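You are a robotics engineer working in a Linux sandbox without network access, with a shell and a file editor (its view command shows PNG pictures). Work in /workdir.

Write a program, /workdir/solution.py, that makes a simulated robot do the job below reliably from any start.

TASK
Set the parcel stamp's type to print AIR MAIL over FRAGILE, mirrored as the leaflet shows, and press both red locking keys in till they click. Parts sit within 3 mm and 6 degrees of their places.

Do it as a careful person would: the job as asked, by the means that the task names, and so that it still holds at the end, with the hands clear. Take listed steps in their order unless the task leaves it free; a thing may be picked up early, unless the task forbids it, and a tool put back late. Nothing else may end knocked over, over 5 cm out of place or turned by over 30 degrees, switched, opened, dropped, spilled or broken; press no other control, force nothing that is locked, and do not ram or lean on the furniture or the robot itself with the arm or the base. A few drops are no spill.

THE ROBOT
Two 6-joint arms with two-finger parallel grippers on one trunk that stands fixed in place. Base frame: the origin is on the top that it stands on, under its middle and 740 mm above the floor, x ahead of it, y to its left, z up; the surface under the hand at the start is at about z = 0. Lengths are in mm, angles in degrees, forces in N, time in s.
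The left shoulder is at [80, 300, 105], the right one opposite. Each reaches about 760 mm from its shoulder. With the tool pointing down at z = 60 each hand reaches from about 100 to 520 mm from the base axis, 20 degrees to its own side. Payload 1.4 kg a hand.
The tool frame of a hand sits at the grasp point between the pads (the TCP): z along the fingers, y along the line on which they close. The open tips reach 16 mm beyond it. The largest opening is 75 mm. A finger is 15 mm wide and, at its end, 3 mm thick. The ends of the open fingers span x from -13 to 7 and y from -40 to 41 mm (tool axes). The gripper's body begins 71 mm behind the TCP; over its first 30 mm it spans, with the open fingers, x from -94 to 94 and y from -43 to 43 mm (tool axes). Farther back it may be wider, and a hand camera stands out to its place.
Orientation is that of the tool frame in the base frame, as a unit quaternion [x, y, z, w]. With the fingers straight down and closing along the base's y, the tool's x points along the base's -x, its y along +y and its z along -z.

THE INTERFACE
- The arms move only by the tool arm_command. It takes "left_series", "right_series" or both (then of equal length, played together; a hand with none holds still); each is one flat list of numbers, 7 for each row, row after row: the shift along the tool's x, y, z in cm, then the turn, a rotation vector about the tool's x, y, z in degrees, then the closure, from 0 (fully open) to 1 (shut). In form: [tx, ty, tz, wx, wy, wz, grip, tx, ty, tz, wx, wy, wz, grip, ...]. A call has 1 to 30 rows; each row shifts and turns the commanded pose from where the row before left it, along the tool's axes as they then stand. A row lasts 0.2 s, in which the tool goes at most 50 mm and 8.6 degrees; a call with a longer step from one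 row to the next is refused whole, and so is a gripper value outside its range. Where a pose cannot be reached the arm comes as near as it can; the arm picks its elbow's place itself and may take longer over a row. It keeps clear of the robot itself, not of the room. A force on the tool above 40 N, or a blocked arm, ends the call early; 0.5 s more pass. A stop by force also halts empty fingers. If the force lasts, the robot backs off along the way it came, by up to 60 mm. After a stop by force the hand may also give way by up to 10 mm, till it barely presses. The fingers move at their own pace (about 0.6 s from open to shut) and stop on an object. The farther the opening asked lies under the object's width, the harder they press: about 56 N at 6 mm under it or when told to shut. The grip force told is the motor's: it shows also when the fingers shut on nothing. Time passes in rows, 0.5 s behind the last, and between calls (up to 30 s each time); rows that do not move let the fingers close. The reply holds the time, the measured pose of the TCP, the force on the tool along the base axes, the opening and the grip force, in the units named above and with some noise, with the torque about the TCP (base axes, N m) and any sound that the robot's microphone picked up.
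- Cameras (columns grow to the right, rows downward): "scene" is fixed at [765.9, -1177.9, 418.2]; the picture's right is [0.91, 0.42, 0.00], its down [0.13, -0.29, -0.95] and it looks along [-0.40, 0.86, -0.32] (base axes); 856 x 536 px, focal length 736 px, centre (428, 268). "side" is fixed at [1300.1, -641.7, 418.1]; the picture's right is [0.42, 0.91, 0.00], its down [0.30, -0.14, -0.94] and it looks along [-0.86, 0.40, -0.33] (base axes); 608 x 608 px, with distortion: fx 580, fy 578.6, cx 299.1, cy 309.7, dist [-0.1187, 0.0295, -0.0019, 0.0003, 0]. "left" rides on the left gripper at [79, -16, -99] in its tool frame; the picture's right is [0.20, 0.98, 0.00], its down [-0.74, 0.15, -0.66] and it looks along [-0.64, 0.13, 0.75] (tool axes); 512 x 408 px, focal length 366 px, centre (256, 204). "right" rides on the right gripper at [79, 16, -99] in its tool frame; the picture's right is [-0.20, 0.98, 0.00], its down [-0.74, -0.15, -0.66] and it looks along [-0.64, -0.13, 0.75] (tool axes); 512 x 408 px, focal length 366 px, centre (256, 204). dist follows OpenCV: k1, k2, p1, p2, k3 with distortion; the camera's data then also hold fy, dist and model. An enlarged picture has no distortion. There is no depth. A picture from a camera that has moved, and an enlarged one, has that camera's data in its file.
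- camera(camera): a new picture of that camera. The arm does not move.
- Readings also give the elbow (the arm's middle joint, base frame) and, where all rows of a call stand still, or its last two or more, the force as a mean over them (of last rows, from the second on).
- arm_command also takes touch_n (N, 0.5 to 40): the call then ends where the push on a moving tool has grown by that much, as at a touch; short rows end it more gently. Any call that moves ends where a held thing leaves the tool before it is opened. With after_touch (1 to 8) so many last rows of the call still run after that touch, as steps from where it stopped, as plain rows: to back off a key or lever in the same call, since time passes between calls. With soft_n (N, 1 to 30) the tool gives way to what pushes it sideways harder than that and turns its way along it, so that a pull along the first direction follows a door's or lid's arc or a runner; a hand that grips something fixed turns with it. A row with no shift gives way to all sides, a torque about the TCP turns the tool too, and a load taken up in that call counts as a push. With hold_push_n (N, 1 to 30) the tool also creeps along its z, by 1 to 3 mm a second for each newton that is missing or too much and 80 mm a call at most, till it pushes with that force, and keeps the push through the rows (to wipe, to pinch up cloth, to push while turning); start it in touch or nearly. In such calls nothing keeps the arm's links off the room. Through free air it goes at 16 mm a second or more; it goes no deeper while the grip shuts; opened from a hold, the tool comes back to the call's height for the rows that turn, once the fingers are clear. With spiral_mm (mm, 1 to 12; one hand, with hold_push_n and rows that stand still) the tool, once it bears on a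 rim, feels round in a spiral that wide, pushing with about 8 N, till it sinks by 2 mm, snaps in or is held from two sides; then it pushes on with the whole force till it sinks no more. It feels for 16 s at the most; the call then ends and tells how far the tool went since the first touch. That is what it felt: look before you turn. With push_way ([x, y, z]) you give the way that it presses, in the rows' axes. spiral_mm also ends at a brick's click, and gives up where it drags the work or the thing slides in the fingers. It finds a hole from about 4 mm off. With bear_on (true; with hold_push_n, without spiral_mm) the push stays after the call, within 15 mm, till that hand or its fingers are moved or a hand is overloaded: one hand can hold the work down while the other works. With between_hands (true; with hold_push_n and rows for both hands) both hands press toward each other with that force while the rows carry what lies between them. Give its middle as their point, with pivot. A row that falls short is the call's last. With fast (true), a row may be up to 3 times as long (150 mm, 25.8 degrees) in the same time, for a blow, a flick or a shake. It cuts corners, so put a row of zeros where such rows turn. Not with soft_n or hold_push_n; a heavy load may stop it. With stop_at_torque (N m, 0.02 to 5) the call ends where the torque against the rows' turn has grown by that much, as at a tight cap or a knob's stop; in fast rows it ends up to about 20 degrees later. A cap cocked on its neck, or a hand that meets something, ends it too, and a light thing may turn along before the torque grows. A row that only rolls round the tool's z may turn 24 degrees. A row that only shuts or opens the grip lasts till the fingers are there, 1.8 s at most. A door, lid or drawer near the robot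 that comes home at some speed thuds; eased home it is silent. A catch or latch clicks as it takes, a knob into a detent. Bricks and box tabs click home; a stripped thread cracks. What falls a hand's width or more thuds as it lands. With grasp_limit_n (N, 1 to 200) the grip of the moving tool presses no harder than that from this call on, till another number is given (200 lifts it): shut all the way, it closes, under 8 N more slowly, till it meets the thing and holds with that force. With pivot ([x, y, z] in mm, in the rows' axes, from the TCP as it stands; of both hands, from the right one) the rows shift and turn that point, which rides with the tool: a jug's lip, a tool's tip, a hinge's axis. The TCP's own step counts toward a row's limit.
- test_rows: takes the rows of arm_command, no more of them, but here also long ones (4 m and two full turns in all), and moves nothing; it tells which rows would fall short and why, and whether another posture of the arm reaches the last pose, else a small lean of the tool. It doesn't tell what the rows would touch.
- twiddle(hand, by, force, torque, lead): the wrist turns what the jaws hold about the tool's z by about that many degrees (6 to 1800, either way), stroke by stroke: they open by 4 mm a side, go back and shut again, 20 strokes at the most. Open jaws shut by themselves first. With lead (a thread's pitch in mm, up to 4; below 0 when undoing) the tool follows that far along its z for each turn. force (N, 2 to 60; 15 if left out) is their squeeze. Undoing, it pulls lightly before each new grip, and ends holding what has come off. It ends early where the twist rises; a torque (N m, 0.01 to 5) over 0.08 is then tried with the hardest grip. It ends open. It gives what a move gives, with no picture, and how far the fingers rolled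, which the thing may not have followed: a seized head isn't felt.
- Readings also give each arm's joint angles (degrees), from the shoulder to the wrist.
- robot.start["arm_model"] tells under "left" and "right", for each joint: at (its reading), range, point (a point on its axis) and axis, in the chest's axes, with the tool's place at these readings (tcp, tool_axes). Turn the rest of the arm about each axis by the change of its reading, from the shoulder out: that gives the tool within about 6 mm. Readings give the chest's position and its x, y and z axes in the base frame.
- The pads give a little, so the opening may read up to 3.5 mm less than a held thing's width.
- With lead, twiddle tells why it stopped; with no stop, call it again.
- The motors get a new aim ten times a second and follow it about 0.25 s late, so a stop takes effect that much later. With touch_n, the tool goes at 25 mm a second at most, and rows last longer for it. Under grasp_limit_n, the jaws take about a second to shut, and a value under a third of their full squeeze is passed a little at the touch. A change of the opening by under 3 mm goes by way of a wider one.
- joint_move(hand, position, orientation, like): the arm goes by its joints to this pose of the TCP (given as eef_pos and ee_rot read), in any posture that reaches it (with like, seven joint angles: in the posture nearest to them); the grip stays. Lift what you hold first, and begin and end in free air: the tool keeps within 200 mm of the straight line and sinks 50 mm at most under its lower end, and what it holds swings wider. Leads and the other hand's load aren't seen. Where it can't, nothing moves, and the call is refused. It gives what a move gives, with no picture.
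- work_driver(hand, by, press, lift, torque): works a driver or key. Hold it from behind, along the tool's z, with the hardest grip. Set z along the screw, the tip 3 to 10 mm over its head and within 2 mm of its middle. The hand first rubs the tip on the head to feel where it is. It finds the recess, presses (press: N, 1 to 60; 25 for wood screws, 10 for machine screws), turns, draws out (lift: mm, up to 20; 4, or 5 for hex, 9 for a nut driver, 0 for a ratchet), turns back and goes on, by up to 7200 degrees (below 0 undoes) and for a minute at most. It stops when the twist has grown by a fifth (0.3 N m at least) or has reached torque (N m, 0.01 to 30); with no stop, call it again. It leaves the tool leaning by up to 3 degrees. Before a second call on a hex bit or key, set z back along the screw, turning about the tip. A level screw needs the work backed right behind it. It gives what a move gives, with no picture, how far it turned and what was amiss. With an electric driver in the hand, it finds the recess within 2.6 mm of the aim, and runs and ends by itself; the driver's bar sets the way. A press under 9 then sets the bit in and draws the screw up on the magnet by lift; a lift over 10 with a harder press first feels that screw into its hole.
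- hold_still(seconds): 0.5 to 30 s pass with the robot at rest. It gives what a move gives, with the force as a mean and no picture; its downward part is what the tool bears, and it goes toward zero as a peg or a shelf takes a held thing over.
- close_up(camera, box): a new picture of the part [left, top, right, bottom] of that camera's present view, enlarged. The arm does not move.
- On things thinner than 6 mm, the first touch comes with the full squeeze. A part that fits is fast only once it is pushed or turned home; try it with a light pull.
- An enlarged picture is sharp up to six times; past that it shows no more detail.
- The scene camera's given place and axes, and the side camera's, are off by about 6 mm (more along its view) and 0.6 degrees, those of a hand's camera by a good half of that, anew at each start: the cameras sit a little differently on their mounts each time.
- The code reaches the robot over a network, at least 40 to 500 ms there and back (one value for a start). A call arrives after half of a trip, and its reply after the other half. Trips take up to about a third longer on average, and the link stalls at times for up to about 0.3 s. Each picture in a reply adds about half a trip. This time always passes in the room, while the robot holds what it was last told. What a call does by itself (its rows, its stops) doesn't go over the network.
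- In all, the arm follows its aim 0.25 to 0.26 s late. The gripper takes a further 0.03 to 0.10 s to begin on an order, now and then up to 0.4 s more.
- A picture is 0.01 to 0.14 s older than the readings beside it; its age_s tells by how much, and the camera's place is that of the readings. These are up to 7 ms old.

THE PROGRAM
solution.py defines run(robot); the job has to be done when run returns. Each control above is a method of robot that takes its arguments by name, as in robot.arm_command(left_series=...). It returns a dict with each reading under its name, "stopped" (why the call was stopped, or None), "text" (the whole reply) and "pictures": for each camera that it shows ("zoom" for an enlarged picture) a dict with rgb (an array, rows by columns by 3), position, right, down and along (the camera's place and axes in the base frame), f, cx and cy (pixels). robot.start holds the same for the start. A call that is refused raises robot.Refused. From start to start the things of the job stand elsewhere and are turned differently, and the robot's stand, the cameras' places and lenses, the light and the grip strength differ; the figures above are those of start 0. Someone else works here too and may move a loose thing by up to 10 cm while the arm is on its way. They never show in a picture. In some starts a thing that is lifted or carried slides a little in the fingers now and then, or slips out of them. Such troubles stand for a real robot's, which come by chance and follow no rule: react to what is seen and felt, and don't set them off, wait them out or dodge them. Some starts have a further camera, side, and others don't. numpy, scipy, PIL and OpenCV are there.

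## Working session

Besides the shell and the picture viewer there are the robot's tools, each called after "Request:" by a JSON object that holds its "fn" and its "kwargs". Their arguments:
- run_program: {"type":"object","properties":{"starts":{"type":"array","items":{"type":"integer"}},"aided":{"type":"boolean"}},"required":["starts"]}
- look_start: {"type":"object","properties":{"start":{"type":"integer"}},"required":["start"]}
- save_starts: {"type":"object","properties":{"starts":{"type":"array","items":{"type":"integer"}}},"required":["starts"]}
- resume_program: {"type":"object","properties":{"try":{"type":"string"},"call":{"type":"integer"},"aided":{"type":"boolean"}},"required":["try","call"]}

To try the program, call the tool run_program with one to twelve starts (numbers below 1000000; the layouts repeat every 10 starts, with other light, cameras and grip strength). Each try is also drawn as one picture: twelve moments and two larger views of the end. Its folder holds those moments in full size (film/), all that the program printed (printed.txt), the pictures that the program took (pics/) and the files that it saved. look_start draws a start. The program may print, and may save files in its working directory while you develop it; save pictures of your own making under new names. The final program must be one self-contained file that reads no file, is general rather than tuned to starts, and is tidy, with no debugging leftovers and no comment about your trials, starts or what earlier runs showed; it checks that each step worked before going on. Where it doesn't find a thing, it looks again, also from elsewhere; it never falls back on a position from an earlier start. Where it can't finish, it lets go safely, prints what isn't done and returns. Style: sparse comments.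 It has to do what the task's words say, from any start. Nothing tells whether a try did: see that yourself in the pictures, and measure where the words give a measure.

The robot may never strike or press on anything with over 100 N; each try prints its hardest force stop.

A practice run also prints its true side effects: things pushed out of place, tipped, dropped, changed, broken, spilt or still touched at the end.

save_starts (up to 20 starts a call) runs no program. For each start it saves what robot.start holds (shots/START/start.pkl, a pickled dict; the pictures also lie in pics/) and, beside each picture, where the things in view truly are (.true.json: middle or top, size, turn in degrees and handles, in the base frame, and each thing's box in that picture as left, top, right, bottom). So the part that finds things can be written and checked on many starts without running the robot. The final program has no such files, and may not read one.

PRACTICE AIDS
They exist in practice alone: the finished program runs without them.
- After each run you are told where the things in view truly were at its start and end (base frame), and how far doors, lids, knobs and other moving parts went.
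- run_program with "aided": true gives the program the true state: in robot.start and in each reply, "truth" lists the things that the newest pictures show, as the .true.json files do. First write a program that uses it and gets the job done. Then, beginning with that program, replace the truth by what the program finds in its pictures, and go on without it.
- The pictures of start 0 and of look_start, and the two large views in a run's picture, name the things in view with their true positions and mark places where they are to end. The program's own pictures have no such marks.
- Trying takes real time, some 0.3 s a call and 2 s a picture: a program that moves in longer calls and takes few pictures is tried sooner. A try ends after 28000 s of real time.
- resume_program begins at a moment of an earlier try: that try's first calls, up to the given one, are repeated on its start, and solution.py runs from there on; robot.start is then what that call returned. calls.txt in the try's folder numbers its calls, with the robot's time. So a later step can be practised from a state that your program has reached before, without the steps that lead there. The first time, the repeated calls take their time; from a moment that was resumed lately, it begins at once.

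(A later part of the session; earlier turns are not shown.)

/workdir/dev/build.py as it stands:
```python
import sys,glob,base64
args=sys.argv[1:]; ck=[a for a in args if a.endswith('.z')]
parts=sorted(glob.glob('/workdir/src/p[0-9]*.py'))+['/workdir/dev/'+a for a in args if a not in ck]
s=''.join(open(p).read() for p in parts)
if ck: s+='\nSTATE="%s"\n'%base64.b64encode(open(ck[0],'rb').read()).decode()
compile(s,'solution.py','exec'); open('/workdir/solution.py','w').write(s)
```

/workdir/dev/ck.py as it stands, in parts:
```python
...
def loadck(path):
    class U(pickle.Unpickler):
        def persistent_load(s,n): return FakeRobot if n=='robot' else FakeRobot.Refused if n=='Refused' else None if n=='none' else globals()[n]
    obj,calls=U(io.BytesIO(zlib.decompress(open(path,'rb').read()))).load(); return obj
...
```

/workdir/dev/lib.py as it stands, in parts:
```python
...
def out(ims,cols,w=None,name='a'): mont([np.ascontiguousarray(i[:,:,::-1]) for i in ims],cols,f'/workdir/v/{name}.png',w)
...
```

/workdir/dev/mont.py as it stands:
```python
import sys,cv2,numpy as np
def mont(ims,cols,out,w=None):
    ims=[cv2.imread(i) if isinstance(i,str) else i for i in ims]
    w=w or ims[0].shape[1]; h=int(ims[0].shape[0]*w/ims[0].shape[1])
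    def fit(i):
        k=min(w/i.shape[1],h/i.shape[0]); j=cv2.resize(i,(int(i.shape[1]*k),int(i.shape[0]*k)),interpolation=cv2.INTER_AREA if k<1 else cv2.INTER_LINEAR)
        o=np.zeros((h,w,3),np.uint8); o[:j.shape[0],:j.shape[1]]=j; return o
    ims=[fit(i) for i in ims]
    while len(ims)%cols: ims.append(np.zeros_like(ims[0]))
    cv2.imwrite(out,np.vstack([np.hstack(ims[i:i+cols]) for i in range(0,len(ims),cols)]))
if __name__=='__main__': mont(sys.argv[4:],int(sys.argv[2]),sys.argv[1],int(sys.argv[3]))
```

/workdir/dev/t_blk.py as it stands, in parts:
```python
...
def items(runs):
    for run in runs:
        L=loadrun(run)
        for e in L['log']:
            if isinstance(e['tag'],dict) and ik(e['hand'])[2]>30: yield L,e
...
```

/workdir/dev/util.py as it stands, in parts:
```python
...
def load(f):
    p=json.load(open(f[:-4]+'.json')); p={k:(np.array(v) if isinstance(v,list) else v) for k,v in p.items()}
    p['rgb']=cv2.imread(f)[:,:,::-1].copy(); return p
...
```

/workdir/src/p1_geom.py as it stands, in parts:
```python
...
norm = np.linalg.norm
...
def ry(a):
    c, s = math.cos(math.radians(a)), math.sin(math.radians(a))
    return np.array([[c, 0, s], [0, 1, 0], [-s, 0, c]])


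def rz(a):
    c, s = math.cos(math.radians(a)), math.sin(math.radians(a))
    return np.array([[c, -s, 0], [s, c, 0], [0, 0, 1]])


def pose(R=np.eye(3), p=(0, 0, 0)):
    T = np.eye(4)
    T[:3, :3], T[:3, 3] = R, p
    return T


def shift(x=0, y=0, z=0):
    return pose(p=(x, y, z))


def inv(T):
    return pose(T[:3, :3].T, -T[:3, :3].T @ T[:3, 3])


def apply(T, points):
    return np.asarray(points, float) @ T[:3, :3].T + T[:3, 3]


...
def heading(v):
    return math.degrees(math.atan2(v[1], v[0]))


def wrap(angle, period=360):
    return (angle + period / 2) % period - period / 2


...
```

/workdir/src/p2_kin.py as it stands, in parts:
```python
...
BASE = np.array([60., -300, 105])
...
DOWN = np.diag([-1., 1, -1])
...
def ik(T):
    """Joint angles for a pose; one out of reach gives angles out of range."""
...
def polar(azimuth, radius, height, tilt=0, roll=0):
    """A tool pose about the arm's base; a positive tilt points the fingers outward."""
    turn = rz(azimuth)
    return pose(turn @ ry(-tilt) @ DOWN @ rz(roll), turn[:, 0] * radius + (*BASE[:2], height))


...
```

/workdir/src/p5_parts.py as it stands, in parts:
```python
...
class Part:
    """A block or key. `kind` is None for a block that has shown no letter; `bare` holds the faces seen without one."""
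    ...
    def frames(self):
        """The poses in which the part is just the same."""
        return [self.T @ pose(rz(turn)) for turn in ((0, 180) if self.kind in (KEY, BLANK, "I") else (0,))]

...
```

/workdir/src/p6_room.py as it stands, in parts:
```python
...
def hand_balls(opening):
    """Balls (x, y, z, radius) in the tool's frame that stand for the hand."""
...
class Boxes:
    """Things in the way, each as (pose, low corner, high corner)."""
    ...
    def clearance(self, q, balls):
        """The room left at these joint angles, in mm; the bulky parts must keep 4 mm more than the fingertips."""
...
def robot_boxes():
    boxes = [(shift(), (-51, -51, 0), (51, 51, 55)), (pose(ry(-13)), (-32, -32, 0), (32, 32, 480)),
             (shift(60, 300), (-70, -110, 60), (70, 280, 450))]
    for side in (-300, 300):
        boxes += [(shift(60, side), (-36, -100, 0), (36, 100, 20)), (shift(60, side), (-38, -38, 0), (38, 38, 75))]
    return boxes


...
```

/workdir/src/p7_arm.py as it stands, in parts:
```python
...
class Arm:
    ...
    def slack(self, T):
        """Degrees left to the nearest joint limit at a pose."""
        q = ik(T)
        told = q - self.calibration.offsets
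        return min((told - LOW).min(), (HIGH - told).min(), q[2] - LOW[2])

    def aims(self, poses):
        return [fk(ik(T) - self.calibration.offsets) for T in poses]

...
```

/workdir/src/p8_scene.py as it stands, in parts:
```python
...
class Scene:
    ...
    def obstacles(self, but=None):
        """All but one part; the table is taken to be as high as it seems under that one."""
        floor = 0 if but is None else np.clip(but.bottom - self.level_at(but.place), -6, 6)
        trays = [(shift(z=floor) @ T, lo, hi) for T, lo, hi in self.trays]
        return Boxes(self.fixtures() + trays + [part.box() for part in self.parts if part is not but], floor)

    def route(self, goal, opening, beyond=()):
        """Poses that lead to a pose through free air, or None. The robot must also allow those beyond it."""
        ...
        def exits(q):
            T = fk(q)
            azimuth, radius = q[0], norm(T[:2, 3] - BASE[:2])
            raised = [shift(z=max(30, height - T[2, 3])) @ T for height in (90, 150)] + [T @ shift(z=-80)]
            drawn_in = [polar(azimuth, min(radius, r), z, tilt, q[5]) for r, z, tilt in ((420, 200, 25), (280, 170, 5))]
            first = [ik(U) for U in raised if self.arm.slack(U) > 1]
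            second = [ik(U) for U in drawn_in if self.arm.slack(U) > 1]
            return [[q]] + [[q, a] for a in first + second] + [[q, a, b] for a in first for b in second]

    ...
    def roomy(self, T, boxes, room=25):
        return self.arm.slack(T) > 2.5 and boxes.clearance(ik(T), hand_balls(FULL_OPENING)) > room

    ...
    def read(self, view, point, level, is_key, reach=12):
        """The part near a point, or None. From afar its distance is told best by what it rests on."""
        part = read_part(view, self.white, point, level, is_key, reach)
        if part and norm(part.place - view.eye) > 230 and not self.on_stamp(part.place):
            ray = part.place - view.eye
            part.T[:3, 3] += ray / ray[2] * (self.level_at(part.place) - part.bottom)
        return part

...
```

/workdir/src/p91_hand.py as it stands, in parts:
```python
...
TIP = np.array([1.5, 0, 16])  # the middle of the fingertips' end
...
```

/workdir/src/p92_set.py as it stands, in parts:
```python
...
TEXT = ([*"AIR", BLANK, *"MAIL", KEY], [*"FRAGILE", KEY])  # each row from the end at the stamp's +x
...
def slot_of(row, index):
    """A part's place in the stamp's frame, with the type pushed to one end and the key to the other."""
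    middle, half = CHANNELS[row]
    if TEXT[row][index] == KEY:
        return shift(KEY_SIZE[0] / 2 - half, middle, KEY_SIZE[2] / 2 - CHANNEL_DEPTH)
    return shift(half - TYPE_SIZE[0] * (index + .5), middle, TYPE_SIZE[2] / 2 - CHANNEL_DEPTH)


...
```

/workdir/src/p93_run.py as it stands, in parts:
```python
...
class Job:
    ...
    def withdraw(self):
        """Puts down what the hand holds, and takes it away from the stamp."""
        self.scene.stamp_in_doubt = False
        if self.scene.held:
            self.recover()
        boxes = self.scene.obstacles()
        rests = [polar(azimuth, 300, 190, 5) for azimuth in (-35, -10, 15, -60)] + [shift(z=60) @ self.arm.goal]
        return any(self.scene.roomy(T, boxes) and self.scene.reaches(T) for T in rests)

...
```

```bash
cd /workdir/dev; cat ck.py lib.py; tail -5 ../runs/031_start39/calls.txt | cut -c1-300; cat > t_wd.py <<'E'
from ck import *
import pickle
job=loadck('../runs/031_start39/ck_0161.z')
E
cat pics.py
```

```text
from lib import *
import zlib,io
class FakeRobot:
    class Refused(Exception): pass
def loadck(path):
    class U(pickle.Unpickler):
        def persistent_load(s,n): return FakeRobot if n=='robot' else FakeRobot.Refused if n=='Refused' else None if n=='none' else globals()[n]
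    obj,calls=U(io.BytesIO(zlib.decompress(open(path,'rb').read()))).load(); return obj
def pdesc(p):
    up=abs(p.T[2,:3]).argmax()
    return f"{p.kind}@{p.place.round().astype(int).tolist()} {'xyz'[up]}{'+' if p.T[2,up]>0 else '-'} yaw{heading(p.T[:,0 if up else 1]):.0f}"
import glob,pickle,json,sys,time,os
for _f in sorted(glob.glob('/workdir/src/p[0-9]*.py')): exec(compile(open(_f).read(),_f,'exec'))
from util import load,dataset
from mont import mont
np.set_printoptions(precision=2,suppress=True,linewidth=170)
def rgb(v): return np.clip(np.exp(v.log)-10,0,255).astype(np.uint8)
def show(v,T,S,col=(0,255,0),im=None,k=1):
    im=cv2.resize(rgb(v),None,fx=k,fy=k,interpolation=cv2.INTER_CUBIC) if im is None else im
    for a,b,*_ in S:
        P=apply(T,[a,b])
        if ((P-v.eye)@v.T[:3,2]).min()<10: continue
        p,q=(v.project(P)+.5)*k-.5
        if max(abs(p).max(),abs(q).max())<1e4: cv2.line(im,tuple((p*16).astype(int)),tuple((q*16).astype(int)),col,1,cv2.LINE_AA,4)
    return im
def box_lines(sz):
    h=np.array(sz)/2; S=[]
    for i in range(3):
        for u in (-1,1):
            for v in (-1,1): S.append([np.roll([-1,u,v],i)*h,np.roll([1,u,v],i)*h])
    return np.array(S)
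def out(ims,cols,w=None,name='a'): mont([np.ascontiguousarray(i[:,:,::-1]) for i in ims],cols,f'/workdir/v/{name}.png',w)
def mask_hand(v,cal,grow=4):
    T=v.T@inv(cal.mount)
    for h in finger_hulls(v.opening)+[corners((-94,-43,-84),(7,43,-64))]: v.hide(apply(T,h),grow)
def loadrun(run):
    L=pickle.load(open(run+'/log.pkl','rb')); F=[f for f in sorted(glob.glob(run+'/pics/*.png'),key=lambda f:int(f.split('/')[-1].split('_')[0])) if '/000_' not in f]
    if len(F)==len(L['log'])+1: F=F[1:]
    assert len(F)==len(L['log']),(len(F),len(L['log']))
    for e,f in zip(L['log'],F): e['file']=f
    return L
def mkview(e,T=None):
    v=View(load(e['file']),e['open']); v.T=e['T'] if T is None else T; v.hand=v.T@inv(e['T'])@e['hand']
    for hull in finger_hulls(v.opening)+[corners((-94,-43,-84),(7,43,-64))]: v.hide(apply(v.hand,hull),3*v.f/366)
    return v
901 1261.5 s arm_command
902 1262.7 s arm_command
903 1263.9 s arm_command
904 1265.2 s arm_command
905 1267.0 s arm_command
import sys,glob,cv2
from mont import mont
run=sys.argv[1]; F=[f for f in sorted(glob.glob(f'/workdir/runs/{run}*/pics/*.png'),key=lambda f:int(f.split('/')[-1].split('_')[0])) if '/000_' not in f]
idx=[]
for a in sys.argv[2].split(','):
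    idx+=list(range(int(a.split(':')[0]),int(a.split(':')[1])+1)) if ':' in a else [int(a)]
ims=[]
for i in idx:
    im=cv2.imread(F[i-1 if i>0 else i]); cv2.putText(im,str(i),(4,22),0,.8,(0,0,255),2); ims.append(im)
cols=int(sys.argv[3]) if len(sys.argv)>3 else 3
mont(ims,cols,'/workdir/v/a.png',int(sys.argv[4]) if len(sys.argv)>4 else None)
```

```bash
cd /workdir/dev; cat > t_wd.py <<'E'
from ck import *
job=loadck('../runs/031_start39/ck_0161.z')
L=pickle.load(open('../runs/031_start39/log.pkl','rb'))
sc,arm=job.scene,job.arm
sc.parts=[Part(k,T) for k,T,b in L['parts']]
sc.rows=[[Part(k,slot_of(r,i)) for i,k in enumerate(t)] for r,t in enumerate(TEXT)]
sc.stamp=L['stamp']
T=shift(z=15)@L['log'][-1]['hand']; arm.aim=arm.told=arm.aims([T])[0]; arm.opening=0
arm.allows=lambda *a:True
print(T,ik(T))
boxes=sc.obstacles()
print('clear',boxes.clearance(ik(T),hand_balls(75)),boxes.clearance(ik(T),hand_balls(0)))
for U in [polar(azimuth, 300, 190, 5) for azimuth in (-35, -10, 15, -60)] + [shift(z=60) @ arm.goal]:
    print(ik(U),arm.slack(U),boxes.clearance(ik(U),hand_balls(75)),sc.roomy(U,boxes),bool(sc.route(U,75)))
for z in (30,60,90): print(z,ik(shift(z=z)@T))
print(ik(T@shift(z=-80)))
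E
OMP_NUM_THREADS=1 python3 t_wd.py
```

```text
[[   0.02   -1.     -0.02  244.71]
 [  -0.94   -0.02    0.35 -140.71]
 [  -0.35    0.01   -0.94  128.27]
 [   0.      0.      0.      1.  ]] [ 37.48 -11.45 113.35  66.14  73.51 -51.84]
clear 19.52408825977779 21.796776402213425
[-35.    13.35  73.98  87.67  90.     0.  ] -4.3475539463143065 80.1128606572783 False True
[-10.    13.35  73.98  87.67  90.    -0.  ] -4.3475539463143065 80.11286065727828 False True
[15.   13.35 73.98 87.67 90.   -0.  ] -4.3475539463143065 80.11286065727828 False True
[-60.    13.35  73.98  87.67  90.     0.  ] -4.3475539463143065 80.11286065727836 False True
[ 37.48  -9.5   97.97  79.58  73.51 -51.84] 3.7405241622746246 79.49299152106133 True True
30 [ 37.48 -10.85 106.03  72.87  73.51 -51.84]
60 [ 37.48  -9.5   97.97  79.58  73.51 -51.84]
90 [ 37.48  -7.38  88.99  86.44  73.51 -51.84]
[ 31.56 -11.1   95.57  85.36  72.38 -57.91]
```

```bash
cd /workdir/dev; python3 - <<'E'
p='/workdir/src/p93_run.py'; s=open(p).read()
s=s.replace("rests = [polar(azimuth, 300, 190, 5) for azimuth in (-35, -10, 15, -60)] + [shift(z=60) @ self.arm.goal]",
"rests = [polar(azimuth, 320, 190, 22) for azimuth in (-35, -10, 15, -60)]\n        rests += [shift(z=rise) @ self.arm.goal for rise in (70, 50, 30)]")
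open(p,'w').write(s)
E
cat > t_wd.py <<'E'
from ck import *
job=loadck('../runs/031_start39/ck_0161.z')
L=pickle.load(open('../runs/031_start39/log.pkl','rb'))
sc,arm=job.scene,job.arm
print(ik(polar(0,320,190,22)),arm.calibration.offsets)
I=min(sc.parts,key=lambda p:norm(p.place-(160,-177,11))); A=min(sc.parts,key=lambda p:norm(p.place-(167,-94,11)))
sc.parts.remove(A); sc.parts.remove(I); A.T=slot_of(0,0); sc.rows[0].append(A)
T=L['log'][75]['hand']; arm.aim=arm.told=arm.aims([T])[0]; arm.opening=19
print(T,ik(T))
arm.allows=lambda *a:True
H=L['log'][74]['hand']; print(H)
I.T=inv(T)@shift(z=45)@I.T; I.T[:3,3]=(0,0,17); sc.held=I
boxes=sc.obstacles(); balls=np.vstack([hand_balls(19),(0,0,17,17)])
print('clear',boxes.clearance(ik(T),balls))
for F in I.frames():
  G=sc.stamp@shift(-13,0,36)@slot_of(0,1)@inv(F); print(ik(G),arm.slack(G),boxes.clearance(ik(G),balls),bool(sc.route(G,19)))
for U in [shift(z=max(30, height - T[2, 3])) @ T for height in (90, 150)] + [T @ shift(z=-80)]: print(ik(U),arm.slack(U),boxes.clearance(ik(U),balls))
E
OMP_NUM_THREADS=1 python3 t_wd.py; grep -E "^\[7[2-7] " ../runs/031_start39/printed.txt | cut -c1-330
```

```text
[ 0.    1.27 88.65 68.08 90.   -0.  ] [ 0.   -0.82  0.02 -4.68  0.21 -0.3 ]
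[[   0.98   -0.19   -0.1   166.27]
 [  -0.18   -0.98    0.02 -183.95]
 [  -0.1     0.     -0.99   70.7 ]
 [   0.      0.      0.      1.  ]] [  56.51  -27.78  137.     73.08   84.57 -112.94]
[[   0.98   -0.16   -0.1   164.77]
 [  -0.16   -0.99    0.01 -185.05]
 [  -0.1     0.     -1.     35.34]
 [   0.      0.      0.      1.  ]]
clear 30.840509982494495
[  9.9   -9.78 111.32  78.53  95.12  99.79] 4.792765626009796 14.515371009391771 False
[ 22.43  -5.68 107.8   76.7   85.02 -67.64] 6.621015324933438 14.520614578745732 True
[  56.51  -28.04  130.31   80.03   84.57 -112.94] 3.290037354924081 34.041101164692705
[  56.51  -26.68  118.31   90.67   84.57 -112.94] -7.347548909646548 65.40264376425996
[  53.58  -25.85  117.82   90.61   84.69 -115.87] -7.287516387561922 60.95362983765848
[72 c193 25s] measure True 0.86 [ 1.8 -2.   0.4] -88.94 side-1
[72 c193 25s] stands A True [-4.6 -0.7  0.6] q 0.68
[72 c193 25s] find I I@[160, -177, 11] z+ yaw170
[72 c194 25s] plan I final=True b-0.06 p6>6 o36 e1.3
[73 c197 26s] reread True I@[157, -180, 9] z+ yaw171 -1.7
[74 c199 26s] refused right hand would fall short: row 3 (row 3: the arm would meet the robot's body; short by 10.0 mm and 0.0 degrees; no clear posture reaches the last pose from here; it does with the tool turned by [-15.0, 2.0, 0.0] degrees about the base axes)
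[74 c200 26s] refused right hand would fall short: row 4 (row 4: the arm would meet the robot's body; short by 10.0 mm and 0.0 degrees; no clear posture reaches the last pose from here; it does with the tool turned by [-15.0, 2.0, 0.0] degrees about the base axes)
[74 c201 26s] plan I final=True b-0.06 p6>6 o36 e1.3
[75 c204 26s] reread True I@[158, -181, 11] z+ yaw170 0.1
[76 c208 26s] check_hold 1.76 19.0 [-4.6  0.3 17.6] [-0. -0. 90.]
[76 c208 26s] ! travel no free way
[76 c208 26s] !! SETBACK no free way
[77 c212 28s] check_hold 1.77 19.0 [-4.8  0.2 17.9] [-0. -0. 90.]
[77 c215 28s] put_down I@[121, -107, 11] z+ yaw170
[77 c215 28s] recover None
[77 c215 28s] find I I@[371, -258, 11] z+ yaw113
[77 c216 29s] plan I final=True b-0.22 p12>12 o36 e1.6
```

```bash
cd /workdir/dev; python3 - <<'E'
p='/workdir/src/p8_scene.py'; s=open(p).read()
old=s[s.index("            drawn_in = ["):s.index("            return [[q]] + ")]
new="""            stations = (min(radius, 420), 200, 25), (min(radius, 280), 170, 5), (310, 190, 22)
            first = [ik(U) for U in raised if self.arm.slack(U) > 1]
            second = [ik(U) for U in (polar(azimuth, *station, q[5]) for station in stations) if self.arm.slack(U) > 1]
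"""
s=s.replace(old,new); open(p,'w').write(s)
E
OMP_NUM_THREADS=1 python3 t_wd.py | tail -6; python3 build.py dbg.py watch.py
```

```text
clear 30.840509982494495
[  9.9   -9.78 111.32  78.53  95.12  99.79] 4.792765626009796 14.515371009391771 True
[ 22.43  -5.68 107.8   76.7   85.02 -67.64] 6.621015324933438 14.520614578745732 True
[  56.51  -28.04  130.31   80.03   84.57 -112.94] 3.290037354924081 34.041101164692705
[  56.51  -26.68  118.31   90.67   84.57 -112.94] -7.347548909646548 65.40264376425996
[  53.58  -25.85  117.82   90.61   84.69 -115.87] -7.287516387561922 60.95362983765848
```

Request:
{"fn": "run_program", "kwargs": {"starts": [34]}}

```text
start 34: the program ran to its end; ended at 453 s after 342 calls; force stops 0; side effects: none; picture: runs/032_start34/film.png
truly, at the start (base frame, mm): letter a type block middle [498.0, -216.0, 12.0], turned -64.0 degrees; letter a type block middle [438.0, -171.0, 12.0], turned 53.0 degrees; letter a type block middle [553.0, -229.0, 12.0], turned 66.0 degrees; letter i type block middle [260.0, -195.0, 12.0], turned 177.0 degrees; letter i type block middle [179.0, -217.0, 12.0], turned -110.0 degrees; letter i type block middle [110.0, -216.0, 12.0], turned -132.0 degrees; letter r type block middle [534.0, -371.0, 12.0], turned 110.0 degrees; letter r type block middle [329.0, -327.0, 12.0], turned -49.0 degrees; blank type block middle [784.0, -253.0, 11.0], turned -161.0 degrees; letter m type block middle [461.0, -495.0, 12.0], turned -28.0 degrees; letter l type block middle [314.0, -131.0, 12.0], turned 163.0 degrees; letter l type block middle [547.0, -290.0, 12.0], turned -179.0 degrees; letter f type block middle [139.0, 69.0, 12.0], turned -7.0 degrees; letter g type block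 middle [498.0, -90.0, 12.0], turned 147.0 degrees; letter e type block middle [210.0, -297.0, 12.0], turned 179.0 degrees; locking key middle [756.0, -370.0, 10.0], turned 81.0 degrees
truly, at the end (base frame, mm): letter a type block middle [445.0, -283.0, 80.0], turned -45.0 degrees; letter a type block middle [438.0, -171.0, 12.0], turned 53.0 degrees; letter a type block middle [553.0, -229.0, 12.0], turned 66.0 degrees; letter i type block middle [434.0, -271.0, 80.0], turned 135.0 degrees; letter i type block middle [179.0, -217.0, 12.0], turned -110.0 degrees; letter i type block middle [110.0, -216.0, 12.0], turned -132.0 degrees; letter r type block middle [422.0, -260.0, 80.0], turned -45.0 degrees; letter r type block middle [329.0, -327.0, 12.0], turned -49.0 degrees; blank type block middle [801.0, -261.0, 11.0], turned -151.0 degrees; letter m type block middle [461.0, -495.0, 12.0], turned -28.0 degrees; letter l type block middle [314.0, -131.0, 12.0], turned 163.0 degrees; letter l type block middle [547.0, -290.0, 12.0], turned -179.0 degrees; letter f type block middle [139.0, 69.0, 12.0], turned -7.0 degrees; letter g type block middle [498.0, -90.0, 12.0], turned 147.0 degrees; letter e type block middle [210.0, -297.0, 12.0], turned 179.0 degrees; locking key middle [756.0, -370.0, 10.0], turned 81.0 degrees
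k blank@[802, -255, 12] z+ yaw29
[113 c340 65s] ! plan the part is out of reach
[113 c340 65s] !! SETBACK the part is out of reach
[113 c340 65s] recover None
[113 c340 65s] find blank blank@[802, -255, 12] z+ yaw29
[113 c340 68s] ! plan the part is out of reach
[113 c340 68s] !! SETBACK the part is out of reach
[113 c340 68s] recover None
[113 c340 68s] find blank blank@[802, -255, 12] z+ yaw29
[113 c340 70s] ! plan the part is out of reach
[113 c340 70s] !! SETBACK the part is out of reach
[113 c340 70s] recover None
[113 c340 70s] find blank blank@[802, -255, 12] z+ yaw29
[113 c340 73s] ! plan the part is out of reach
[113 c340 73s] !! SETBACK the part is out of reach
[113 c340 73s] recover None
[113 c340 73s] find blank blank@[802, -255, 12] z+ yaw29
[113 c340 75s] ! plan the part is out of reach
[113 c340 75s] !! SETBACK the part is out of reach
[113 c340 75s] recover None
[113 c340 75s] find blank blank@[802, -255, 12] z+ yaw29
[113 c340 78s] ! plan the part is out of reach
[113 c340 78s] !! SETBACK the part is out of reach
[113 c340 78s] recover None
[113 c340 78s] find blank blank@[802, -255, 12] z+ yaw29
[113 c340 81s] ! plan the part is out of reach
[113 c340 81s] !! SETBACK the part is out of reach
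[113 c340 81s] recover None
[113 c340 81s] find blank blank@[802, -255, 12] z+ yaw29
[113 c340 83s] ! plan the part is out of reach
[113 c340 83s] !! SETBACK the part is out of reach
[113 c340 83s] recover None
[113 c340 83s] find blank blank@[802, -255, 12] z+ yaw29
[113 c340 86s] ! plan the part is out of reach
[113 c340 86s] !! SETBACK the part is out of reach
[113 c340 86s] recover None
[113 c340 86s] find blank blank@[802, -255, 12] z+ yaw29
[113 c340 88s] ! plan the part is out of reach
[113 c340 88s] !! SETBACK the part is out of reach
[113 c340 88s] recover None
[113 c340 88s] find blank blank@[802, -255, 12] z+ yaw29
[113 c340 91s] ! plan the part is out of reach
[113 c340 91s] !! SETBACK the part is out of reach
[113 c340 91s] recover None
[113 c340 91s] find blank blank@[802, -255, 12] z+ yaw29
[113 c340 93s] ! plan the part is out of reach
[113 c340 93s] !! SETBACK the part is out of reach
[113 c340 93s] recover None
[113 c340 93s] find blank blank@[802, -255, 12] z+ yaw29
[113 c340 96s] ! plan the part is out of reach
[113 c340 96s] !! SETBACK the part is out of reach
Not done: the blank of row 1 cannot be set.
Row 1 still lacks: blank, M, A, I, L, key.
Row 2 still lacks: F, R, A, G, I, L, E, key.
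[113 c342 96s] END [3, 0] [False, False]
```

```bash
cd /workdir; grep -v -E "check_hold|slide" runs/032_start34/printed.txt | cut -c1-260 | head -100 | grep -v "out of reach" 
```

```text
[63 c150 20s] survey L@[309, -127, 11] z+ yaw163 F@[134, 80, 11] z+ yaw-6 G@[493, -85, 11] z+ yaw147 R@[327, -324, 11] z+ yaw-49 L@[545, -284, 11] z+ yaw-179 R@[533, -365, 11] z+ yaw110 M@[460, -490, 11] z+ yaw-27 T@[630, -455, 20] z+ yaw-45 Y@[664, -487, 20] 
[63 c150 20s] find A A@[435, -167, 11] z+ yaw54
[63 c151 20s] plan A final=True b0.08 p16>16 o36 e2.0
[64 c154 20s] reread False A@[435, -167, 11] z+ yaw54 0.0
[64 c154 20s] lose A@[435, -167, 11] z+ yaw54
[65 c155 20s] !! SETBACK the part is not where it was
[65 c156 20s] recover None
[65 c156 20s] find A A@[496, -211, 11] z+ yaw-63
[65 c157 21s] plan A final=True b0.15 p24>24 o36 e2.0
[66 c160 21s] reread True A@[496, -213, 9] z+ yaw-65 -1.3
[67 c162 21s] plan A final=True b0.15 p24>24 o36 e2.0
[68 c165 21s] reread True A@[496, -213, 10] z+ yaw-64 -1.0
[71 c176 22s] measure True 0.85 [-0.1 -0.6 -0.2] -44.49 side+1
[71 c183 22s] press [56.1 20. ] h 2.4 [55.8 19.3] F 7.2
[72 c189 22s] measure True 0.74 [-0.1  0.5  0.3] -44.45 side+1
[72 c189 22s] stands A True [-1.6 -0.2  0.1] q 0.88
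[72 c189 22s] find I I@[256, -192, 11] z+ yaw-3
[72 c190 22s] plan I final=True b0.01 p32>32 o36 e2.0
[73 c193 23s] reread True I@[256, -191, 12] z+ yaw-3 0.8
[75 c196 23s] plan I final=True b0.01 p32>32 o36 e2.0
[76 c199 23s] reread True I@[255, -192, 12] z+ yaw-2 1.0
[79 c210 24s] measure True 0.77 [ 0.3  0.6 -0.4] -44.46 side+1
[79 c217 24s] press [40.1 20. ] h 2.8 [41.4 19.1] F 8.4
[80 c222 25s] measure True 0.79 [ 0.3  0.9 -0.1] -44.48 side+1
[80 c222 25s] stands I True [-1.7 -0.2  0.3] q 0.74
[80 c222 25s] find R R@[327, -324, 11] z+ yaw-49
[80 c223 25s] plan R final=True b-0.06 p6>6 o25 e1.1
[81 c226 25s] reread True R@[328, -326, 9] z+ yaw-49 -1.8
[82 c228 26s] plan R final=False b0.00 p25>25 o32 e2.0
[83 c231 26s] reread True R@[328, -325, 10] z+ yaw-49 -0.9
[84 c233 26s] plan R final=True b-0.06 p6>6 o25 e1.0
[85 c236 26s] reread True R@[328, -325, 9] z+ yaw-49 -1.9
[86 c238 27s] plan R final=False b0.00 p25>25 o32 e2.0
[87 c241 27s] reread True R@[328, -326, 10] z+ yaw-49 -0.8
[88 c243 27s] plan R final=True b-0.06 p6>6 o25 e1.0
[89 c246 27s] reread True R@[328, -326, 9] z+ yaw-49 -1.9
[90 c247 27s] !! SETBACK no grasp holds
[90 c248 27s] recover None
[90 c248 27s] find R R@[533, -365, 11] z+ yaw110
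[90 c249 28s] plan R final=False b0.00 p38>25 o36 e2.0
[91 c252 28s] reread True R@[534, -368, 9] z+ yaw110 -1.7
[93 c255 29s] plan R final=False b0.00 p38>25 o36 e2.0
[94 c258 29s] reread True R@[533, -369, 10] z+ yaw110 -1.0
[96 c270 29s] put_down R@[407, -444, 11] z+ yaw-115
[96 c270 29s] find R R@[407, -444, 11] z+ yaw-115
[96 c271 29s] plan R final=True b0.08 p16>16 o36 e2.0
[97 c274 30s] reread True R@[406, -448, 8] z+ yaw-114 -2.3
[98 c276 30s] plan R final=True b0.15 p24>24 o36 e2.0
[99 c279 30s] reread True R@[405, -449, 9] z+ yaw-115 -1.5
[102 c290 31s] measure True 0.84 [0.3 0.2 0. ] -44.51 side+1
[102 c295 31s] press [24.1 20. ] h 3.06 [23.6 19.5] F 8.2
[103 c301 32s] measure True 0.81 [ 0.9  0.4 -0.1] -44.57 side+1
[103 c301 32s] stands R True [-1.8 -0.2  0.4] q 0.77
[104 c304 33s] reread True A@[551, -222, 11] z+ yaw67 0.0
[104 c304 33s] inspect A@[551, -222, 11] z+ yaw67 [(1, 1)]
[105 c307 33s] reread True I@[103, -215, 12] z+ yaw49 1.5
[105 c307 33s] inspect I@[103, -215, 12] z+ yaw49 [(1, -1)]
[106 c310 34s] reread True None@[787, -247, 11] z+ yaw19 0.0
[106 c310 34s] inspect None@[787, -247, 11] z+ yaw19 [(0, -1), (1, 1), (2, 1)]
[108 c314 35s] find blank blank@[787, -247, 11] z+ yaw19
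[108 c315 40s] plan blank final=False b-2.96 p62>62 o38 e0.9 LOOSE skew49 [ 1. 71. 39.  9. 87. 39.] [-140.    0.]
[109 c319 41s] reread True blank@[783, -245, 12] z+ yaw20 1.3
[110 c321 46s] plan blank final=False b-2.72 p59>59 o37 e1.0 LOOSE skew42 [ 2. 72. 33. 16. 88. 31.] [-140.    0.]
[111 c325 46s] reread True blank@[783, -244, 13] z+ yaw19 2.0
[111 c330 46s] !! SETBACK the fingers missed the part
[111 c331 46s] recover None
[111 c331 46s] find blank blank@[783, -244, 13] z+ yaw19
[111 c332 52s] plan blank final=False b-2.68 p59>59 o37 e1.0 LOOSE skew41 [ 2. 71. 33. 16. 88. 31.] [-140.    0.]
[112 c336 52s] reread True blank@[802, -255, 12] z+ yaw29 1.7
[113 c338 55s] recover None
[113 c338 55s] find blank blank@[802, -255, 12] z+ yaw29
[113 c339 58s] recover None
[113 c339 58s] find blank blank@[802, -255, 12] z+ yaw29
[113 c340 60s] recover None
[113 c340 60s] find blank blank@[802, -255, 12] z+ yaw29
[113 c340 63s] recover None
[113 c340 63s] find blank blank@[802, -255, 12] z+ yaw29
[113 c340 65s] recover None
[113 c340 65s] find blank blank@[802, -255, 12] z+ yaw29
[113 c340 68s] recover None
[113 c340 68s] find blank blank@[802, -255, 12] z+ yaw29
[113 c340 70s] recover None
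[113 c340 70s] find blank blank@[802, -255, 12] z+ yaw29
[113 c340 73s] recover None
```

```bash
cd /workdir/dev; cat > t_far4.py <<'E'
from ck import *
job=loadck('../runs/032_start34/ck_0150.z'); sc,arm=job.scene,job.arm
print(arm.calibration.offsets)
boxes=Boxes(robot_boxes()); balls=hand_balls(36)
def rmax(R,h,q2=27):
    lo,hi=600,860
    for _ in range(14):
        m=(lo+hi)/2; T=pose(R,np.array([60+m,-300,h])-R@TIP)
        if ik(T)[2]>q2: lo=m
        else: hi=m
    return lo,T
res=[]
for turn in range(-40,41,5):
  for roll in range(-96,97,8):
    for h in (12,16):
      best=None
      for pitch in range(44,80,1):
        R=rz(turn)@DOWN@ry(-pitch)@rz(roll)
        T=pose(R,np.array([700,-300,h])-R@TIP)
        P=apply(T,balls[:,:3]); c=(P[:,2]-balls[:,3]-np.interp(balls[:,2],(-50,-10),(4,0))).min()
        if c<1: break
        best=R,pitch
      if best:
        r,T=rmax(best[0],h); y=best[0][:,1]
        res.append((turn,roll,h,best[1],r,wrap(heading(y)-90,180),math.degrees(math.asin(y[2])),ik(T)[3]))
res=np.array(res)
for h in (12,16):
 for tilt in (10,20,30,40):
  print('h',h,'tilt<',tilt)
  for psi in range(-45,46,10):
    m=(res[:,2]==h)&(abs(res[:,6])<tilt)&(abs(res[:,5]-psi)<5)
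    if m.any(): b=res[m][res[m,4].argmax()]; print('   psi',psi,b.round())
E
OMP_NUM_THREADS=1 python3 t_far4.py; python3 pics.py 032_start34 64,65,109,111,112,113 3 500
```

```text
[ 0.   -0.09  0.17  0.4  -1.88 -4.06]
h 12 tilt< 10
   psi -45 [-40.   8.  12.  52. 658. -45.   6.  41.]
   psi -35 [-30.   8.  12.  52. 676. -35.   6.  35.]
   psi -25 [-20.   8.  12.  52. 689. -25.   6.  31.]
   psi -15 [-10.   8.  12.  52. 696. -15.   6.  29.]
   psi -5 [ -5.   8.  12.  52. 697. -10.   6.  29.]
   psi 5 [  5.   8.  12.  52. 696.   0.   6.  29.]
   psi 15 [  5.  -8.  12.  50. 689.  10.  -6.  32.]
   psi 25 [ 15.  -8.  12.  50. 685.  20.  -6.  33.]
   psi 35 [ 25.  -8.  12.  50. 676.  30.  -6.  36.]
   psi 45 [ 35.  -8.  12.  50. 661.  40.  -6.  40.]
h 12 tilt< 20
   psi -45 [-30.  24.  12.  54. 693. -45.  19.  32.]
   psi -35 [-20.  24.  12.  54. 704. -35.  19.  28.]
   psi -25 [-10.  24.  12.  54. 708. -25.  19.  26.]
   psi -15 [ -5.  24.  12.  54. 709. -20.  19.  26.]
   psi -5 [  5.  24.  12.  54. 704. -10.  19.  26.]
   psi 5 [ 10.  16.  12.  53. 696.   0.  13.  28.]
   psi 15 [  0. -24.  12.  51. 696.  16. -18.  30.]
   psi 25 [  5. -24.  12.  51. 697.  21. -18.  30.]
   psi 35 [ 15. -24.  12.  51. 695.  31. -18.  31.]
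   psi 45 [ 25. -24.  12.  51. 688.  41. -18.  34.]
h 12 tilt< 30
   psi -45 [-30.  24.  12.  54. 693. -45.  19.  32.]
   psi -35 [-20.  24.  12.  54. 704. -35.  19.  28.]
   psi -25 [-10.  24.  12.  54. 708. -25.  19.  26.]
   psi -15 [ -5.  24.  12.  54. 709. -20.  19.  26.]
   psi -5 [  5.  24.  12.  54. 704. -10.  19.  26.]
   psi 5 [ 10.  16.  12.  53. 696.   0.  13.  28.]
   psi 15 [  0. -24.  12.  51. 696.  16. -18.  30.]
   psi 25 [  5. -24.  12.  51. 697.  21. -18.  30.]
   psi 35 [ 15. -24.  12.  51. 695.  31. -18.  31.]
   psi 45 [ 25. -24.  12.  51. 688.  41. -18.  34.]
h 12 tilt< 40
   psi -45 [-30.  24.  12.  54. 693. -45.  19.  32.]
   psi -35 [-20.  24.  12.  54. 704. -35.  19.  28.]
   psi -25 [-10.  24.  12.  54. 708. -25.  19.  26.]
   psi -15 [ -5.  24.  12.  54. 709. -20.  19.  26.]
   psi -5 [  5.  24.  12.  54. 704. -10.  19.  26.]
   psi 5 [ 10.  16.  12.  53. 696.   0.  13.  28.]
   psi 15 [  0. -24.  12.  51. 696.  16. -18.  30.]
   psi 25 [  5. -24.  12.  51. 697.  21. -18.  30.]
   psi 35 [ 15. -24.  12.  51. 695.  31. -18.  31.]
   psi 45 [ 25. -24.  12.  51. 688.  41. -18.  34.]
h 16 tilt< 10
   psi -45 [-40.   8.  16.  53. 660. -45.   6.  40.]
   psi -35 [-30.   8.  16.  53. 679. -35.   6.  34.]
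   psi -25 [-20.   8.  16.  53. 692. -25.   6.  31.]
   psi -15 [-10.   8.  16.  53. 699. -15.   6.  28.]
   psi -5 [ -5.   8.  16.  53. 700. -10.   6.  28.]
   psi 5 [  5.   8.  16.  53. 699.   0.   6.  28.]
   psi 15 [ 10.  -8.  16.  52. 695.  15.  -6.  30.]
   psi 25 [ 20.  -8.  16.  52. 688.  25.  -6.  32.]
   psi 35 [ 30.  -8.  16.  52. 676.  35.  -6.  36.]
   psi 45 [ 40.  -8.  16.  52. 657.  45.  -6.  41.]
h 16 tilt< 20
   psi -45 [-30.  24.  16.  57. 703. -44.  20.  28.]
   psi -35 [-20.  24.  16.  57. 714. -34.  20.  24.]
   psi -25 [-10.  24.  16.  57. 719. -24.  20.  23.]
   psi -15 [ -5.  24.  16.  57. 719. -19.  20.  22.]
   psi -5 [  5.  24.  16.  57. 715.  -9.  20.  22.]
   psi 5 [ 15.  24.  16.  57. 705.   1.  20.  24.]
   psi 15 [  5. -24.  16.  53. 704.  20. -19.  28.]
   psi 25 [ 10. -24.  16.  53. 704.  25. -19.  28.]
   psi 35 [ 20. -24.  16.  53. 699.  35. -19.  30.]
   psi 45 [ 30. -24.  16.  53. 689.  45. -19.  34.]
h 16 tilt< 30
   psi -45 [-25.  32.  16.  60. 724. -42.  27.  21.]
   psi -35 [-15.  32.  16.  60. 731. -32.  27.  19.]
   psi -25 [-10.  32.  16.  60. 732. -27.  27.  18.]
   psi -15 [  0.  32.  16.  60. 730. -17.  27.  18.]
   psi -5 [ 10.  32.  16.  60. 721.  -7.  27.  19.]
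   psi 5 [ 20.  32.  16.  60. 707.   3.  27.  21.]
   psi 15 [ -5. -32.  16.  54. 705.  15. -25.  26.]
   psi 25 [  5. -32.  16.  54. 710.  25. -25.  26.]
   psi 35 [ 10. -32.  16.  54. 711.  30. -25.  26.]
   psi 45 [ 20. -32.  16.  54. 707.  40. -25.  28.]
h 16 tilt< 40
   psi -45 [-25.  32.  16.  60. 724. -42.  27.  21.]
   psi -35 [-15.  32.  16.  60. 731. -32.  27.  19.]
   psi -25 [-10.  32.  16.  60. 732. -27.  27.  18.]
   psi -15 [  0.  32.  16.  60. 730. -17.  27.  18.]
   psi -5 [ 10.  32.  16.  60. 721.  -7.  27.  19.]
   psi 5 [ 20.  32.  16.  60. 707.   3.  27.  21.]
   psi 15 [-10. -40.  16.  55. 705.  16. -32.  25.]
   psi 25 [  0. -40.  16.  55. 715.  26. -32.  24.]
   psi 35 [ 10. -40.  16.  55. 718.  36. -32.  25.]
   psi 45 [ 15. -40.  16.  55. 718.  41. -32.  25.]
```

View /workdir/v/a.png

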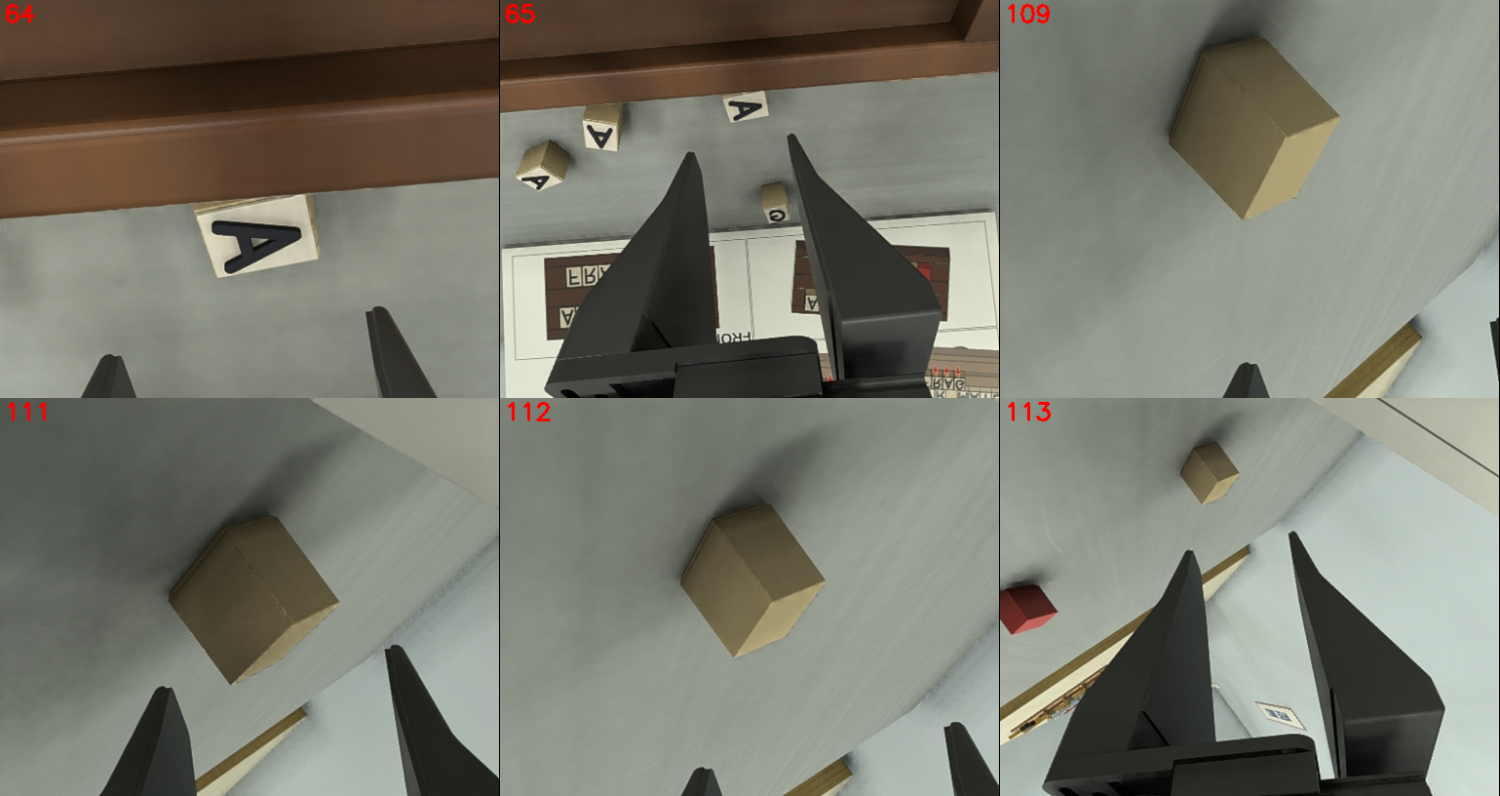

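```bash
cd /workdir/dev; cat > t_far5.py <<'E'
from ck import *
L=pickle.load(open('layouts.pkl','rb'))
for k,v in L.items():
    for x in v:
        c=np.array(x['centre'])-BASE
        if norm(c[:2])>670: print(k,x['name'],round(norm(c[:2])),'rel yaw',round(wrap(x['yaw']-heading(c),180)),x['centre'])
def rmax(R,P,h,q2=26):
    lo,hi=600,860
    for _ in range(14):
        m=(lo+hi)/2; T=pose(R,np.array([60+m,-300,h])-R@P)
        if ik(T)[2]>q2: lo=m
        else: hi=m
    return lo,T
def best(opening,side,h,turn,rolls):
    balls=hand_balls(opening); P=np.array([7,side*opening/2,16]); out=[]
    for roll in rolls:
      b=None
      for pitch in np.arange(44,85,.5):
        R=rz(turn)@DOWN@ry(-pitch)@rz(roll); T=pose(R,np.array([700,-300,h])-R@P)
        Q=apply(T,balls[:,:3]); c=(Q[:,2]-balls[:,3]-np.interp(balls[:,2],(-50,-10),(4,0))).min()
        if c<1: break
        b=R,pitch
      if b: r,T=rmax(b[0],P,h); out.append((r,roll,b[1],math.degrees(math.asin(b[0][2,1])),*ik(T)[1:]))
    return np.array(out).round()
for turn in (-10,0,10,20,30):
  for op in (50,75):
    o=best(op,-1,9,turn,range(10,70,10)); print('B turn',turn,'op',op,o[:,:4].tolist())
for op in (14,20,26):
    o=best(op,1,21,-10,range(10,90,10)); print('C op',op,o[:,:4].tolist())
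E
OMP_NUM_THREADS=1 python3 t_far5.py
```

```text
0 letter r type block 677 rel yaw -31 [736.0, -264.0, 12.0]
0 locking key 711 rel yaw 82 [741.0, -504.0, 10.0]
2 letter r type block 737 rel yaw 68 [763.0, -520.0, 12.0]
4 blank type block 726 rel yaw 15 [784.0, -253.0, 11.0]
4 locking key 700 rel yaw 87 [756.0, -370.0, 10.0]
5 blank type block 687 rel yaw -45 [747.0, -307.0, 11.0]
B turn -10 op 50 [[695.0, 10.0, 54.0, 8.0], [709.0, 20.0, 58.0, 17.0], [727.0, 30.0, 62.0, 26.0], [747.0, 40.0, 68.0, 37.0], [767.0, 50.0, 74.0, 48.0], [770.0, 60.0, 74.0, 57.0]]
B turn -10 op 75 [[692.0, 10.0, 55.0, 8.0], [709.0, 20.0, 60.0, 17.0], [730.0, 30.0, 65.0, 27.0], [752.0, 40.0, 72.0, 38.0], [767.0, 50.0, 76.0, 48.0], [766.0, 60.0, 74.0, 57.0]]
B turn 0 op 50 [[701.0, 10.0, 54.0, 8.0], [713.0, 20.0, 58.0, 17.0], [729.0, 30.0, 62.0, 26.0], [748.0, 40.0, 68.0, 37.0], [765.0, 50.0, 74.0, 48.0], [767.0, 60.0, 74.0, 57.0]]
B turn 0 op 75 [[701.0, 10.0, 55.0, 8.0], [716.0, 20.0, 60.0, 17.0], [734.0, 30.0, 65.0, 27.0], [754.0, 40.0, 72.0, 38.0], [767.0, 50.0, 76.0, 48.0], [763.0, 60.0, 74.0, 57.0]]
B turn 10 op 50 [[701.0, 10.0, 54.0, 8.0], [712.0, 20.0, 58.0, 17.0], [726.0, 30.0, 62.0, 26.0], [741.0, 40.0, 68.0, 37.0], [757.0, 50.0, 74.0, 48.0], [756.0, 60.0, 74.0, 57.0]]
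B turn 10 op 75 [[704.0, 10.0, 55.0, 8.0], [717.0, 20.0, 60.0, 17.0], [733.0, 30.0, 65.0, 27.0], [750.0, 40.0, 72.0, 38.0], [761.0, 50.0, 76.0, 48.0], [755.0, 60.0, 74.0, 57.0]]
B turn 20 op 50 [[697.0, 10.0, 54.0, 8.0], [704.0, 20.0, 58.0, 17.0], [716.0, 30.0, 62.0, 26.0], [729.0, 40.0, 68.0, 37.0], [743.0, 50.0, 74.0, 48.0], [740.0, 60.0, 74.0, 57.0]]
B turn 20 op 75 [[702.0, 10.0, 55.0, 8.0], [712.0, 20.0, 60.0, 17.0], [725.0, 30.0, 65.0, 27.0], [740.0, 40.0, 72.0, 38.0], [748.0, 50.0, 76.0, 48.0], [740.0, 60.0, 74.0, 57.0]]
B turn 30 op 50 [[686.0, 10.0, 54.0, 8.0], [692.0, 20.0, 58.0, 17.0], [700.0, 30.0, 62.0, 26.0], [711.0, 40.0, 68.0, 37.0], [722.0, 50.0, 74.0, 48.0], [718.0, 60.0, 74.0, 57.0]]
B turn 30 op 75 [[694.0, 10.0, 55.0, 8.0], [701.0, 20.0, 60.0, 17.0], [712.0, 30.0, 65.0, 27.0], [724.0, 40.0, 72.0, 38.0], [729.0, 50.0, 76.0, 48.0], [719.0, 60.0, 74.0, 57.0]]
C op 14 [[715.0, 10.0, 58.0, 8.0], [724.0, 20.0, 59.0, 17.0], [737.0, 30.0, 62.0, 26.0], [752.0, 40.0, 65.0, 36.0], [768.0, 50.0, 70.0, 46.0], [778.0, 60.0, 73.0, 56.0], [776.0, 70.0, 70.0, 62.0], [777.0, 80.0, 68.0, 66.0]]
C op 20 [[714.0, 10.0, 57.0, 8.0], [723.0, 20.0, 58.0, 17.0], [737.0, 30.0, 61.0, 26.0], [752.0, 40.0, 64.0, 35.0], [767.0, 50.0, 68.0, 45.0], [775.0, 60.0, 70.0, 55.0], [772.0, 70.0, 68.0, 60.0], [765.0, 80.0, 62.0, 60.0]]
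C op 26 [[715.0, 10.0, 57.0, 8.0], [724.0, 20.0, 58.0, 17.0], [736.0, 30.0, 60.0, 26.0], [750.0, 40.0, 64.0, 35.0], [757.0, 50.0, 64.0, 44.0], [727.0, 60.0, 52.0, 43.0], [715.0, 70.0, 47.0, 43.0], [711.0, 80.0, 44.0, 43.0]]
```

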